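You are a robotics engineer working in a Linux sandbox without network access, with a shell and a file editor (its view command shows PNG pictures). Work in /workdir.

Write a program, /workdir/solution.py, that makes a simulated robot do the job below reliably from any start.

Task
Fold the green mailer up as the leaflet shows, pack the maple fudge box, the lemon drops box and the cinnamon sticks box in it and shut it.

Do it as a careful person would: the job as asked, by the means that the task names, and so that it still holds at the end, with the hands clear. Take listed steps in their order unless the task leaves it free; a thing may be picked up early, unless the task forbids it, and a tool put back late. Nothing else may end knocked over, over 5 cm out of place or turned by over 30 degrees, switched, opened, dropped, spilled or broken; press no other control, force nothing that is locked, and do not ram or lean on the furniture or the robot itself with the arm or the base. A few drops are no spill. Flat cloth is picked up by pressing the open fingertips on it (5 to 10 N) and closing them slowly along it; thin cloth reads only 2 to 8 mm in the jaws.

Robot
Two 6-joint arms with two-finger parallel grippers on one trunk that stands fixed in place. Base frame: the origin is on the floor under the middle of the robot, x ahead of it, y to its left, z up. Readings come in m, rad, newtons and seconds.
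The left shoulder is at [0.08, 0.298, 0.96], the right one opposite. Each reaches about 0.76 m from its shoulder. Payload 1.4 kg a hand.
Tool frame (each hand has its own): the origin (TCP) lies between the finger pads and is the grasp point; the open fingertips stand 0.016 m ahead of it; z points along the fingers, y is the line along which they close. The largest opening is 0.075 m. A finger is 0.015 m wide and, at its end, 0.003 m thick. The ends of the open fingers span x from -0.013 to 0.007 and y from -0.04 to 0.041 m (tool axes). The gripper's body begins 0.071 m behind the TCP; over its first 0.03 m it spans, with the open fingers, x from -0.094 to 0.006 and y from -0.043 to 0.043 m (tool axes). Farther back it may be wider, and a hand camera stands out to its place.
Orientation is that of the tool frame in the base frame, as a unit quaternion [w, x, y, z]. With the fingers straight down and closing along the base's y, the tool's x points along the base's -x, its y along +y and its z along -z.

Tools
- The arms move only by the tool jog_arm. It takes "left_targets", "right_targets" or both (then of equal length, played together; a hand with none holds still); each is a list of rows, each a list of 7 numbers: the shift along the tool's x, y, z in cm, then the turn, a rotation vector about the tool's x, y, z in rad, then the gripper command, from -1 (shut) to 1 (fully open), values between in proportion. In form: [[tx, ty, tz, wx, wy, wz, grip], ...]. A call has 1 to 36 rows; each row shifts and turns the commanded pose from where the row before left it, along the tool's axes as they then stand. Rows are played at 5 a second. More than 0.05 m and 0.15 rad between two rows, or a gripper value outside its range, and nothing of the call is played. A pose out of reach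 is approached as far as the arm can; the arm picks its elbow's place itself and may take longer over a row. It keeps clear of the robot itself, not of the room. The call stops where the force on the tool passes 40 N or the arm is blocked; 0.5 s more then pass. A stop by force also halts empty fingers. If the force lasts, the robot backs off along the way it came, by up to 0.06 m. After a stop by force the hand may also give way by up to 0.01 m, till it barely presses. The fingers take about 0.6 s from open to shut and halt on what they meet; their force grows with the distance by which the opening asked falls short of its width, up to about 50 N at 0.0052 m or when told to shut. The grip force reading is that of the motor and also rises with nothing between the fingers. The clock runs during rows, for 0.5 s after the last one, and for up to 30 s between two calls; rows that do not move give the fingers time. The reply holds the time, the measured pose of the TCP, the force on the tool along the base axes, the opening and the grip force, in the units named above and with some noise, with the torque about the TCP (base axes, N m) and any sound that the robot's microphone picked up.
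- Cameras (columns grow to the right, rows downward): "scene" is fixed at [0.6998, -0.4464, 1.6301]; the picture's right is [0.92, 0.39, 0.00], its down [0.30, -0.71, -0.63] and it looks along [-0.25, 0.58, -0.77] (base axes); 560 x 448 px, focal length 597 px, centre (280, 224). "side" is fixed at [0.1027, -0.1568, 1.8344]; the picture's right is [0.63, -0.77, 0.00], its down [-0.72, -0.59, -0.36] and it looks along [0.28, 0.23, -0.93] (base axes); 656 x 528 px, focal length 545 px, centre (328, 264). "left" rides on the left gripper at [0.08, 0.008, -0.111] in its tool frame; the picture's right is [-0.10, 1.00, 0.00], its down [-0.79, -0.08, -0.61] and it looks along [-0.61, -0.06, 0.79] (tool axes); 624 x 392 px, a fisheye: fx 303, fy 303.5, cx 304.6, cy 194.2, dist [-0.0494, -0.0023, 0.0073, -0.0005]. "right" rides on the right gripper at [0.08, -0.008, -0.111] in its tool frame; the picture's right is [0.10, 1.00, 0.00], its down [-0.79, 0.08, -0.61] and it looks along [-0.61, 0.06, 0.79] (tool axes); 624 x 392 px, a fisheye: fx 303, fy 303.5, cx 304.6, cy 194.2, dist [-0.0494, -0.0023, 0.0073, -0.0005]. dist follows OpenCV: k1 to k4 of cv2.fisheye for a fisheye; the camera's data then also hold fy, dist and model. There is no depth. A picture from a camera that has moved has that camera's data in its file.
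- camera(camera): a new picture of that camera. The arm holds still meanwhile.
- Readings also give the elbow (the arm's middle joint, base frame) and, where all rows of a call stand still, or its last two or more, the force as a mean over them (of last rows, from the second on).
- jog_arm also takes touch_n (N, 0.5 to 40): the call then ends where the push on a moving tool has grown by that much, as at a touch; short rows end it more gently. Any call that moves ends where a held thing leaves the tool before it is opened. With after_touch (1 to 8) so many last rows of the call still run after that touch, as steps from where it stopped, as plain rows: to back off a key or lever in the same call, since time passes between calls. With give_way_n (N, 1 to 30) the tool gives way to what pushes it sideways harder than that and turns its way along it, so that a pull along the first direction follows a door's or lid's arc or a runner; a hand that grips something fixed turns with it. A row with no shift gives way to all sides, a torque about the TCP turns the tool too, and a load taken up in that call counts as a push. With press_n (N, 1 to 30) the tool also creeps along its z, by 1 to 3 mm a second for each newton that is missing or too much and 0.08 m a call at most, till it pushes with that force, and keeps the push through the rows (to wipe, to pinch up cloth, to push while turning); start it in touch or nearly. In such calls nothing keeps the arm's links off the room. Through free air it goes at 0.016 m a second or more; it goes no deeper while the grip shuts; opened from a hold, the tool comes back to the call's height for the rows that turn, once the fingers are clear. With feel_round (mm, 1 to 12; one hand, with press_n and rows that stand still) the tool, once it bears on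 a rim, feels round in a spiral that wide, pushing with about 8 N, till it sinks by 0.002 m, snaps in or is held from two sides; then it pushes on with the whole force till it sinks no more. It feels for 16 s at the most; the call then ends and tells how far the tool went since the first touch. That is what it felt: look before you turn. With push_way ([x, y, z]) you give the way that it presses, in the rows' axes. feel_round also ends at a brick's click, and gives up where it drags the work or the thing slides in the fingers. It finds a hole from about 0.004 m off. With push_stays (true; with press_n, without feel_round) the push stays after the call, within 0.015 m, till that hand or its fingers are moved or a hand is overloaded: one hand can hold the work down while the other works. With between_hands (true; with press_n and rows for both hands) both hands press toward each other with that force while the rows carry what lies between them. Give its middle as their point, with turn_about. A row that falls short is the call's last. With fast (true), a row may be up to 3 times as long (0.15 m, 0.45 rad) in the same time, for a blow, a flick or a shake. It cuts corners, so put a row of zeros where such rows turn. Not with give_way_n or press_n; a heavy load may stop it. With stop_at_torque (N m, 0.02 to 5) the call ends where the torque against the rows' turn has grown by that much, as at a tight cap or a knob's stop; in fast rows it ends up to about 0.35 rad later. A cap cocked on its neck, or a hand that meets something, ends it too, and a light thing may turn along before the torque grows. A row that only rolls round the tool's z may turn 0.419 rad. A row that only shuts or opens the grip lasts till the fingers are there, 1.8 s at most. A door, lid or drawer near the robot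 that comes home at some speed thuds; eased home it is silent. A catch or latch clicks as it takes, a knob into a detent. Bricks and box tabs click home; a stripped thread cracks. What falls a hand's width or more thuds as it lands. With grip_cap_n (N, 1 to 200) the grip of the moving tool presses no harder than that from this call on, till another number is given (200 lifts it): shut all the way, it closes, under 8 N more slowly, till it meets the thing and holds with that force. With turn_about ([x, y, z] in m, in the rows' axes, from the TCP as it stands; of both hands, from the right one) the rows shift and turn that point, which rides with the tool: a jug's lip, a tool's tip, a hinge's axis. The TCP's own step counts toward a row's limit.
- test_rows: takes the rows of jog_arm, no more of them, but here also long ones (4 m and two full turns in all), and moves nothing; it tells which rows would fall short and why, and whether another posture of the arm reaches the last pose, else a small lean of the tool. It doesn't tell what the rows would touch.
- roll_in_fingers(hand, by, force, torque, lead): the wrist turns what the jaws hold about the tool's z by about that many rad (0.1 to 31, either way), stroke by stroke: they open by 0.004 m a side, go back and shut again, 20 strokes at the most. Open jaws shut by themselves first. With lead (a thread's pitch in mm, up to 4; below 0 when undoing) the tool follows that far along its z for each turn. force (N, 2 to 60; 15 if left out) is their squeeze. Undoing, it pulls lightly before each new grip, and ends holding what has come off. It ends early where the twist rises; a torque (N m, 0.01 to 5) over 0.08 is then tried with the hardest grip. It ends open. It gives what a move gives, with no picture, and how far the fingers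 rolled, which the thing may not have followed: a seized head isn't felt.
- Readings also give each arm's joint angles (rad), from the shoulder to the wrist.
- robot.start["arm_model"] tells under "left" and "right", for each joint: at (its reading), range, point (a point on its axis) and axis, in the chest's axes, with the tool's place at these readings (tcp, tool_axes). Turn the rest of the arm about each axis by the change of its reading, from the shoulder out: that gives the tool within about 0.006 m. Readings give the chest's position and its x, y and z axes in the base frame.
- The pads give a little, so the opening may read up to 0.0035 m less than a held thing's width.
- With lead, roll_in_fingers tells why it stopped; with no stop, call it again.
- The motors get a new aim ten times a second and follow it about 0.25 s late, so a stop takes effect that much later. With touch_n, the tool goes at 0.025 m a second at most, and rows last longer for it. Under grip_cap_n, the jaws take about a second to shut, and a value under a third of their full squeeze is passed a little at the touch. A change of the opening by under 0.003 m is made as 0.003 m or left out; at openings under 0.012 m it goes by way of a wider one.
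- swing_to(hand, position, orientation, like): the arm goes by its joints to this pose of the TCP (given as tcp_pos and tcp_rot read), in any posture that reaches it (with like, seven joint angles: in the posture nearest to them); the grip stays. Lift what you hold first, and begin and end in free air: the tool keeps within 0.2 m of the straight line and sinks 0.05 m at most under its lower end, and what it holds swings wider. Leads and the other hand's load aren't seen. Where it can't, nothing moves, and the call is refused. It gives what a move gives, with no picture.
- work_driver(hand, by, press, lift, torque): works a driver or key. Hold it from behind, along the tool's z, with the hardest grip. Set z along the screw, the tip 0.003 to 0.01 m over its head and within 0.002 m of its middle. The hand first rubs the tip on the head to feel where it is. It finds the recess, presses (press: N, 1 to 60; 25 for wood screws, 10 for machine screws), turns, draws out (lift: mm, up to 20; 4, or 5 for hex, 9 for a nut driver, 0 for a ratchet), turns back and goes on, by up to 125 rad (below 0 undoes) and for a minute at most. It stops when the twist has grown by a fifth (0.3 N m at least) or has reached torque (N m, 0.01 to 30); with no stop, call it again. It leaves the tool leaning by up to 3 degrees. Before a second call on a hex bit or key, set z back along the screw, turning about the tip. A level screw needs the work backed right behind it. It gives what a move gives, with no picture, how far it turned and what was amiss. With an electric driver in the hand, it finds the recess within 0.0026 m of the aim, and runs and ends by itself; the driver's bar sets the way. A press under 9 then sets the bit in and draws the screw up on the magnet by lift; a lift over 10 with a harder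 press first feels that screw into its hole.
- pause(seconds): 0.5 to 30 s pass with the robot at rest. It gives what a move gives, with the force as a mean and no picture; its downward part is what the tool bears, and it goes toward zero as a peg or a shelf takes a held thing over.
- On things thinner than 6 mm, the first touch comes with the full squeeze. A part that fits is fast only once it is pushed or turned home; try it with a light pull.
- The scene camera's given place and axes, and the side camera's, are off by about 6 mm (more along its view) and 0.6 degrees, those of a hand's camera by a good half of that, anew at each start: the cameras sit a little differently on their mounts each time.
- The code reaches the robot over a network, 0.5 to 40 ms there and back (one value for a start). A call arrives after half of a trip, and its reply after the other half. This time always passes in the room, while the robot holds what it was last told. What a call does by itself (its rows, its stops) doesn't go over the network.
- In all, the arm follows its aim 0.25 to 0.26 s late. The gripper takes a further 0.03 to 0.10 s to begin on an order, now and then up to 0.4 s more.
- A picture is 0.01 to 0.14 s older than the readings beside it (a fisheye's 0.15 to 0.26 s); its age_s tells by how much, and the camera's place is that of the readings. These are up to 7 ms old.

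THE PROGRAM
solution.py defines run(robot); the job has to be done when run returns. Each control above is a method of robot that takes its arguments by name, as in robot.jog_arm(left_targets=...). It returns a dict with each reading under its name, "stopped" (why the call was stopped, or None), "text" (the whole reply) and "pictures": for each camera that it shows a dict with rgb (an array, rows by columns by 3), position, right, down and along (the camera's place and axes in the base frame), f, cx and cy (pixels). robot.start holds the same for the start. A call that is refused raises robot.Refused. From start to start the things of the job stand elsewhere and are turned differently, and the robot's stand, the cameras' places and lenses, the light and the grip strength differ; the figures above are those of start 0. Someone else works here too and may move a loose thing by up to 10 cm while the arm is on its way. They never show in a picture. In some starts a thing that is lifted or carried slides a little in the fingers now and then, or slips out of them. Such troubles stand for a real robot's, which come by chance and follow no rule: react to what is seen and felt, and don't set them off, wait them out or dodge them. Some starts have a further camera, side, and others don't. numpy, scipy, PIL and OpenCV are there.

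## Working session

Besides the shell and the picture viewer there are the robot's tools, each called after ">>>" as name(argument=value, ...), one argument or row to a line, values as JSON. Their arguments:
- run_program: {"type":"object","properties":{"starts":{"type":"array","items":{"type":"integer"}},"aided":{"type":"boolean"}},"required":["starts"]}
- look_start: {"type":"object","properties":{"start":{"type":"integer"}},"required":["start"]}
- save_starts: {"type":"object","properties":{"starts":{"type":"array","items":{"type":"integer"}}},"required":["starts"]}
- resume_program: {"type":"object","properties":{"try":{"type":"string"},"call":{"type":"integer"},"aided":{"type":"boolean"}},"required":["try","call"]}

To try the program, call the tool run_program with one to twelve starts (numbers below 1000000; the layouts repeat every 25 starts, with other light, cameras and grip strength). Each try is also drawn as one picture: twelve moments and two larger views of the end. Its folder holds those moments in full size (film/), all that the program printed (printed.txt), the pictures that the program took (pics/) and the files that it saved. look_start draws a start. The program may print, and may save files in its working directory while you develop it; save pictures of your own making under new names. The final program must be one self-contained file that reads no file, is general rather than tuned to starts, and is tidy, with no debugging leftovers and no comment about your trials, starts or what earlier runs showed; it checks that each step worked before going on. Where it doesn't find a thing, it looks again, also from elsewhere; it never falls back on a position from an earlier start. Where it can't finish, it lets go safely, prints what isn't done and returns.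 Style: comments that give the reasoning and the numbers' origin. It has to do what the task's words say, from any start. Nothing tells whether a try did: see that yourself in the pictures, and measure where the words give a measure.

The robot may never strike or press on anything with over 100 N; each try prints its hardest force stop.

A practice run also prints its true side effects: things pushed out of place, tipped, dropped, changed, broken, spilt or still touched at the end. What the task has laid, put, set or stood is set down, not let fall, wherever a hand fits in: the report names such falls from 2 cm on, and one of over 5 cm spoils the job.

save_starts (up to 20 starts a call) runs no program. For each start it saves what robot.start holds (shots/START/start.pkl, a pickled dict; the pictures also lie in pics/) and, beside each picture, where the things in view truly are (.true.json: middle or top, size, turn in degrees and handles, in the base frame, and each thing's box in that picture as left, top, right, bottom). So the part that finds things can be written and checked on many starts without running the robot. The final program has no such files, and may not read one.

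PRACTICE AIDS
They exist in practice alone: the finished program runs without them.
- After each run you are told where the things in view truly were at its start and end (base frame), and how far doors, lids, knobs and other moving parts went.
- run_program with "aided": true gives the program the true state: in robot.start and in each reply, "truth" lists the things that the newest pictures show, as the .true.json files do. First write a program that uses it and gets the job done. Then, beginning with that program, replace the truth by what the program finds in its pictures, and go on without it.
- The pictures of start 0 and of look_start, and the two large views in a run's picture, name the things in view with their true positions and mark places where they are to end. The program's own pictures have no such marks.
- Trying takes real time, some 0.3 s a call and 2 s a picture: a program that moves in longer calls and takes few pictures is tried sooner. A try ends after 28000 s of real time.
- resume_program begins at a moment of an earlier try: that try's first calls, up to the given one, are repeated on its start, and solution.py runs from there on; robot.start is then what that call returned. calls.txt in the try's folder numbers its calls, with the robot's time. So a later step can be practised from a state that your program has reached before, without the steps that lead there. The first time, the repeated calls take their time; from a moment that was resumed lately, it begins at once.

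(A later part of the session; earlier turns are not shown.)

```bash
cd /workdir; wc -l src/*.py; cat mk.sh; cat x_run.py
```

```text
   119 src/a_arm.py
   174 src/b_move.py
    52 src/c_shape.py
   116 src/d_mailer.py
   132 src/dbg.py
   326 src/e_plan.py
   409 src/f_see.py
   121 src/f_things.py
   117 src/g_act.py
   208 src/h_jobs.py
    87 src/i_pack.py
    76 src/j_shut.py
   136 src/k_folds.py
   189 src/l_watch.py
   298 src/m_hands.py
   100 src/n_job.py
  2660 total
# usage: mk.sh exp.py [run[:start] ckptname]
cd /workdir; cat src/[a-w]_*.py src/dbg.py $1 > solution.py
if [ -n "$2" ]; then D=$(python -c "from sheet import rdir;print(rdir('$2'))"); echo "CK='$(base64 -w0 $D/ck_$3.pkl)'" >> solution.py; grep "CKPT $3 " $D/notes.txt; fi
python -c "import ast;ast.parse(open('solution.py').read())"
def verr(w,st):
    t=tm(w.robot); m=Mailer(st[MAILER]); fr=LOG[-1]['fresh']; ab=lambda n:n.replace('front ear ','fe').replace('back ear ','be').replace(' ','')
    return str(((m.place-t.place)*[1e3,1e3,1/DEG]).round())+' '+' '.join(f"{ab(n)}:{t.angle(n):.0f}>{m.angle(n):.0f}" for n in CREASES if abs(t.angle(n)-m.angle(n))>4 and tname(n) in fr and n[:3]!='top')
def judged(w,k,f,main):
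    if w.robot.truth: say(f"   {w.robot.n} see{k} {f.found.sum()}/{len(f.found)}{'' if f.matches else ' NO'}{'' if all(map(f.sure_of,main)) else ' ??'}",[f'{n} {f.state[INDEX[n]]/DEG:.0f}' for n in main],verr(w,f.state),'|',angs(w.robot))
    else: say(f"   {w.robot.n} see{k} {f.found.sum()}/{len(f.found)}{'' if f.matches else ' NO'}{'' if all(map(f.sure_of,main)) else ' ??'}",[f'{n} {f.state[INDEX[n]]/DEG:.0f}' for n in main])
def aimed(w,box,score,p):
    if not w.robot.truth: return
    b=true_box(w.robot.truth,box.name); say('     aim',round(score,2),((p-b.place)[:2]*1000).round(1),round(((p[2]-b.place[2])/DEG+90)%180-90,1))
Watcher.judged,Watcher.aimed=judged,aimed
_check,_inspect,_locate=Watcher.check,Watcher.inspect,Watcher.locate
def check(w,views):
    h=views[0].name; rel=lambda:loc(w,w.arms[h].pose()[0]); b=rel(); ok=_check(w,views); say('   look',w.robot.n,h,len(views),'' if ok else 'NO MATCH',(rel()-b).round(0),verr(w,w.eyes.state) if w.robot.truth else ''); return ok
def inspect(w,hand,result):
    w.info=dict(before=w.eyes.state.copy(),result=result); _inspect(w,hand,result); w.info=None
def locate(w,box):
    w.info=dict(box=box.name); _locate(w,box); w.info=None
    if w.robot.truth: b=true_box(w.robot.truth,box.name); say('    ',w.robot.n,box.name,box.packed,'true',loc(w,np.r_[b.place[:2],b.bottom]),round((b.place[2]-w.mailer.yaw)/DEG),'tilt',w.robot.truth[box.name+' box']['tilt'],'err',((box.place-b.place)[:2]*1000).round())
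Watcher.check,Watcher.inspect,Watcher.locate=check,inspect,locate
def main(w): whole(w)
```

```bash
cd /workdir; cat src/m_hands.py
```

```text
# --------------------------------------------------------------- handiwork
class Hands(Watcher):
    """How each kind of stroke is played."""

    def grab(self, stroke, force=None):
        """Takes hold of the mailer: by a wall, or by pressing flat card on the table."""
        *before, down = stroke.steps
        self.take(stroke)
        if down.shut:
            self.settle(stroke, before[0].but(point=0.75 * before[0].point + 0.25 * down.point), 0.003)
            self.follow(stroke, before[1:], 0.015)
            self.settle(stroke, before[1])
            self.follow(stroke, [down.but(force=0 * Z)], least=6, grip_cap_n=30)
            most = min(6, most_press(stroke.hand, stroke.joints(down)))
        else:
            self.follow(stroke, [down.but(force=0 * Z, point=down.point + 0.012 * Z)])
            self.settle(stroke, down.but(force=0 * Z, point=down.point + 0.012 * Z), 0.003)
            self.follow(stroke, [down.but(force=0 * Z, point=down.point - 0.002 * Z)])
            q = stroke.joints(down)
            most = min(24, 1.4 * most_press(stroke.hand, q), 2.6 / wrist_lever(stroke.hand, q))    # over 2.6 N m, the wrist counts as blocked
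            self.eyes.flatten(down.point)
        self.holder = stroke
        for share in (1, 0.7):
            stroke.shift = -self.miss(stroke, down)
            if self.follow(stroke, [down.but(force=-share * (most if force is None else force) * Z)], least=4):
                break
        self.note('hold', stroke, down)
        if self.arms[stroke.hand].width > WALL + 0.004 if down.shut else abs(self.miss(stroke, down)[2]) > 0.01:
            self.release()
            raise Failed('the hand has not got hold of the mailer')

    def release(self):
        if self.holder:
            stroke, self.holder = self.holder, None
            *before, down = stroke.steps
            if down.shut:
                self.leave_wall(stroke, down)
            else:
                self.follow(stroke, [down.but(force=0 * Z), *before], least=2)
                self.eyes.unflatten()

    def leave_wall(self, stroke, at):
        arm = self.arms[stroke.hand]
        arm.trim, stroke.shift = np.zeros(6), -self.miss(stroke, at)
        self.follow(stroke, [at.but(force=0 * Z, against=None)], least=2)
        p, R = arm.wanted
        self.move(stroke.hand, p, R, 0.032, least=4)
        self.move(stroke.hand, p + (TABLE + 0.125 - p[2]) * Z, step=0.02)

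    def slide(self, stroke, places):
        """Moves the mailer over the table, by a wall or under two pressing fingertips."""
        down, path = stroke.steps[-1], []
        self.grab(stroke, 0 if down.shut else 10)
        step = down.but(force=0 * Z, point=down.point + 0.002 * Z) if down.shut else down.but(force=-10 * Z)
        for stroke.place in places:
            path += self.path(stroke, [step], 1)[-1:]
        self.play({stroke.hand: path + path[-1:]})
        for _ in range(4):    # friction holds the soft arm back
            if np.linalg.norm(self.miss(stroke, step)[:2]) < 0.006:
                break
            stroke.shift = stroke.shift + 0.8 * self.miss(stroke, step) * [1, 1, 0]
            self.follow(stroke, [step], least=2)
        self.note('slid', stroke, step)
        stroke.shift = -self.miss(stroke, down)
        self.eyes.moved_to(stroke.place + stroke.shift * [1, 1, 0])
        self.release()

    def pinch_edge(self, stroke):
        """Sets one fingertip on the crease and shuts the other on the panel's edge."""
        wide = self.rolled(stroke, 0, FULL_OPEN, 0)
        hover = wide.but(point=wide.point + 0.008 * Z)
        self.take(stroke)
        self.settle(stroke, hover)
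        self.aim(stroke)
        self.settle(stroke, hover)
        for _ in range(4):    # friction leads the tip astray on its way down, but alike each time
            self.follow(stroke, [hover, wide.but(point=wide.point - 0.003 * Z)], 0.003)
            self.note('touch', stroke, wide)
            astray = self.miss(stroke, wide) * [1, 1, 0]
            if np.linalg.norm(astray) < 0.002:
                break
            stroke.shift = stroke.shift + 0.7 * astray
        stroke.shift = -self.miss(stroke, wide)
        # a torque sets the outer tip on the table for certain, which tells what level is; a smaller one keeps it there
        self.follow(stroke, [self.rolled(stroke, 0, FULL_OPEN, 18, -0.9)] * 2, least=2)
        hinge, axes = unit(turn_of(stroke.steps[2].swing)), axes_of(stroke.place)
        felt = turn_of(axes.T @ self.arms[stroke.hand].pose()[1] @ stroke.R.T) @ hinge
        print('felt', round(felt / DEG, 1))    #D
        stroke.R = turn(np.clip(felt, -0.07, 0.07) * hinge) @ stroke.R
        stroke.shift = -self.miss(stroke, wide)
        pressed = self.rolled(stroke, 0, FULL_OPEN, 18, -0.3)
        self.follow(stroke, [pressed], least=2)
        self.follow(stroke, [pressed.but(shut=True)], least=7, grip_cap_n=9)

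    def rolled(self, stroke, angle, opening, force, torque=0.0, shut=False):
        """The pinch step with the hand rolled about the crease."""
        hinge = unit(turn_of(stroke.steps[2].swing))
        return stroke.steps[1].but(opening=opening, swing=turn(angle * DEG * hinge), force=-force * Z, torque=torque * hinge, shut=shut)

    def roll(self, stroke, press=18, squeeze=9):
        """Rolls the pinched panel up, slowly at first, and holds it there while its crease sets."""
        width = self.arms[stroke.hand].width
        self.note('shut', stroke, self.rolled(stroke, 0, width, 0))
        stroke.shift = -self.miss(stroke, self.rolled(stroke, 0, width, 0))
        arc = [self.rolled(stroke, a, width, np.interp(a, [8, 28], [press, 10]), 0.1, True)
               for a in np.r_[np.arange(2, 16, 2), np.linspace(16, PINCH_ROLL, 10)]]
        for part, cap in ((arc[:4], 9), (arc[4:8], squeeze), (arc[8:], squeeze)):
            self.follow(stroke, part, grip_cap_n=cap)
            self.note('rolled', stroke, part[-1])
            if self.arms[stroke.hand].width < width - 0.02:
                stroke.shift = -self.miss(stroke, part[-1])
                opened = part[-1].but(force=0 * Z, torque=0 * Z, shut=False, opening=0.04)
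                self.follow(stroke, [opened, opened.but(point=opened.point + 0.04 * Z)], 0.015, 3, grip_cap_n=200)
                raise Failed('the edge has slipped out of the pinch')
        self.wait(4)

    def pinch(self, stroke, squeeze=9):
        self.pinch_edge(stroke)
        self.roll(stroke, squeeze=squeeze)
        self.follow(stroke, [self.rolled(stroke, PINCH_ROLL, FULL_OPEN, 0)], least=3, grip_cap_n=200)
        self.follow(stroke, stroke.steps[-1:])

    def pinch_ear(self, stroke):
        self.pinch(stroke, 18)    # the ear has to lift the back wall and the whole lid

    def raise_front(self, stroke):
        """Pinches and rolls until the wall stands so steep that the shutting jaws slide it up and take it by its faces; then folds it over."""
        arm, (*_, over, away) = self.arms[stroke.hand], stroke.steps
        self.pinch_edge(stroke)
        for k in range(4):
            self.roll(stroke, 12 if k else 18)
            width = arm.width
            slope = np.arccos(min(1, width / 0.069)) / DEG    # of the panel in the jaws
            back, wide = kept(slope + PINCH_ROLL) - slope, min(FULL_OPEN, width + 0.008)
            self.follow(stroke, [self.rolled(stroke, a, width, 10, shut=True) for a in np.linspace(PINCH_ROLL, back, 6)])
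            self.follow(stroke, [self.rolled(stroke, back, wide, 10), self.rolled(stroke, 0, wide, 10, 0.1)], least=3)
            goal = arm.width
            while 0 < goal and arm.width < goal + 0.004:
                goal = max(0.0, arm.width - 0.012)
                self.follow(stroke, [self.rolled(stroke, 0, o, 12, 0.1) for o in (arm.width / 2 + goal / 2, goal, goal)])
            if arm.width < 0.008:
                upright, *arc = (self.rolled(stroke, a, CARD, 8, shut=True).but(point=over.point) for a in np.linspace(0, OVER_ROLL, 5))
                self.note('faces', stroke, upright)
                stroke.shift = -self.miss(stroke, upright)
                self.follow(stroke, arc, least=2)
                self.wait(4)
                self.note('over', stroke, over)
                self.follow(stroke, [*arc[-2::-1], upright])
                break
        self.follow(stroke, [away.but(back=0, opening=max(away.opening, min(FULL_OPEN, arm.width + 0.01)))], least=4, grip_cap_n=200)
        self.follow(stroke, [away.but(opening=arm.opening)], 0.02)

    def bear(self, stroke, arc, most):
        """Follows an arc under load and holds its end for as long as a crease takes to set."""
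        arm = self.arms[stroke.hand]
        free = arm.trim
        self.advance(stroke, arc, most)
        for k in range(8):
            self.track(stroke, arc[-1:], most=most)
            self.wait(0.5)
            if k >= 3 and np.linalg.norm(self.miss(stroke, arc[-1])) < 0.004:
                break
        self.note(f'peak{k}', stroke, arc[-1])
        self.wait(2)
        arm.trim = free

    def push(self, stroke, most=1.5):
        _, start, *arc, ease, rest, end, away = stroke.steps
        self.take(stroke)
        self.settle(stroke, start, 0.003)
        self.bear(stroke, arc, most)
        self.follow(stroke, [ease, rest, end])
        self.follow(stroke, [away], 0.02)

    def swing(self, stroke, most=1.0):
        _, start, grip, *arc, ease, rest, opened, away = stroke.steps
        self.take(stroke)
        self.settle(stroke, start, 0.003)
        self.follow(stroke, [grip], least=5, grip_cap_n=200)
        self.note('grip', stroke, grip)
        self.bear(stroke, arc, most)
        self.follow(stroke, [ease, rest])
        self.follow(stroke, [opened, away], least=4)

    def push_over(self, stroke):
        self.push(stroke, 2.5)    # near flat, a wall takes about 0.9 N m

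    def swing_over(self, stroke):
        self.swing(stroke, 2.5)

    def nudge(self, stroke):
        _, start, *arc, end, away = stroke.steps
        self.take(stroke)
        self.settle(stroke, start, 0.003)
        self.advance(stroke, arc)
        self.note('nudged', stroke, arc[-1])
        self.follow(stroke, [end, away], 0.012)

    def roll_strip(self, stroke):
        """Rolls a side strip up over the ears and presses it home."""
        _, down, start, *arc, _ = stroke.steps
        arm = self.arms[stroke.hand]
        self.take(stroke)
        self.follow(stroke, [start])
        if down.force.any():    # the gap under the strip is narrow, so the height is taken from the table itself
            self.follow(stroke, [down], least=4)
            stroke.shift = (finger_points(*arm.pose(), arm.width)[:, 2].min() - TABLE) * Z
            print('table', stroke.shift[2].round(4))    #D
        self.settle(stroke, start)
        held = self.arms[self.holder.hand].pose()[0]
        for part in (arc[:3], arc[3:6], arc[6:]):    # the holding arm gives way, and the mailer with it
            stroke.shift[:2] = (self.arms[self.holder.hand].pose()[0] - held)[:2]
            self.advance(stroke, part, grip_cap_n=40)
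        shut, tries = arc[-1].but(shut=True), 3
        for _ in range(8):    # the inner wall's edge may catch on the floor; each squeeze gets it further
            self.follow(stroke, [shut], least=6, grip_cap_n=40)
            self.note('shut', stroke, shut)
            tries -= arm.width < WALL + 0.002
            if arm.width < WALL - 0.004 or arm.width < WALL + 0.002 and (self.latch(stroke, shut) or not tries):
                break
            arm.trim = np.zeros(6)
            self.follow(stroke, [arc[-3].but(point=arc[-3].point - 0.008 * Z)], least=5)
            self.track(stroke, arc[-2:], 0.008, grip_cap_n=40)
        self.leave_wall(stroke, shut)

    def latch(self, stroke, shut):
        """Sliding down the wall in a light grip, the inner finger drags the two tabs into their slots; each clicks."""
        goal = self.clicks + 2
        self.follow(stroke, [shut.but(shut=False, opening=WALL + 0.006)], least=3)
        self.follow(stroke, [shut], least=7, grip_cap_n=14)
        for depth in np.arange(0.006, 0.028, 0.003):
            if self.clicks >= goal or not self.track(stroke, [shut.but(point=shut.point - depth * Z, force=-4 * Z)], most=2):
                break
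        self.note(f'down{depth*1000:.0f} clicks {self.clicks-goal+2} g {self.reply[stroke.hand+"_grip_force"]}', stroke, shut)
        return self.clicks >= goal

    def shut(self, stroke):
        _, start, *arc, away = stroke.steps
        arm = self.arms[stroke.hand]
        self.take(stroke)
        self.settle(stroke, start, 0.003)
        free = arm.trim
        self.advance(stroke, arc, lag=0.02)
        self.wait(4)
        self.note('pressed', stroke, arc[-1])
        arm.trim = free
        self.follow(stroke, [away])

    def lift_box(self, stroke, box):
        above, low = stroke.steps
        arm = self.arms[stroke.hand]
        self.begin(stroke)
        self.aim_at(box, stroke)
        self.settle(stroke, low.but(point=low.point + 0.02 * Z))
        self.follow(stroke, [low.but(point=low.point - (GRIP_HEIGHT + 0.003) * Z, force=-2 * Z)], 0.004)
        self.note('touch', stroke, low)
        stroke.shift = (finger_points(*arm.pose(), arm.width)[:, 2].min() - box.bottom) * Z
        self.settle(stroke, low)
        self.follow(stroke, [low.but(shut=True)], least=6, grip_cap_n=20)
        self.note('shut', stroke, low)
        held = abs(arm.width - box.width) < 0.006
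        self.follow(stroke, [low.but(shut=held)] * (1 if held else 3) + [above.but(shut=held)], 0.012)
        self.holds(arm, box)
        arm.carried = box.points @ stroke.R + stroke.tip
        del self.room.blocks[box.name]

    def holds(self, arm, box):
        if abs(arm.width - box.width) > 0.006:
            raise Failed('it is not in the jaws')

    def unload(self, stroke, box):
        """After trouble, a box that is still in the jaws goes back to where this stroke took it."""
        arm = self.arms[stroke.hand]
        if arm.carried is not None and abs(arm.width - box.width) < 0.006:
            stroke.shift = np.zeros(3)
            self.set_box(stroke, box)
        elif arm.carried is not None:
            p, R = arm.pose()
            box.place, arm.carried = np.r_[p[:2], box.place[2]], None

    def set_box(self, stroke, box):
        arm, free = self.arms[stroke.hand], stroke.steps
        *above, low = stroke.steps = [step.but(shut=True) for step in free]
        self.begin(stroke)
        if low.mailer:
            self.aim(stroke)
        self.settle(stroke, above[0])
        self.holds(arm, box)
        self.track(stroke, [*above[1:], low.but(point=low.point + 0.006 * Z)], 0.01, 3)
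        self.follow(stroke, [low.but(point=low.point - 0.004 * Z, force=-2 * Z)], 0.004, 3)
        self.note('down', stroke, low)
        stroke.shift, arm.trim, arm.carried = -self.miss(stroke, low), np.zeros(6), None
        self.follow(stroke, [low], least=2)
        self.follow(stroke, [free[-1]], least=4)
        self.follow(stroke, free[-2::-1], 0.012)
        self.put(box, np.r_[to_room(stroke.place, low.point)[:2], stroke.place[2]])
```

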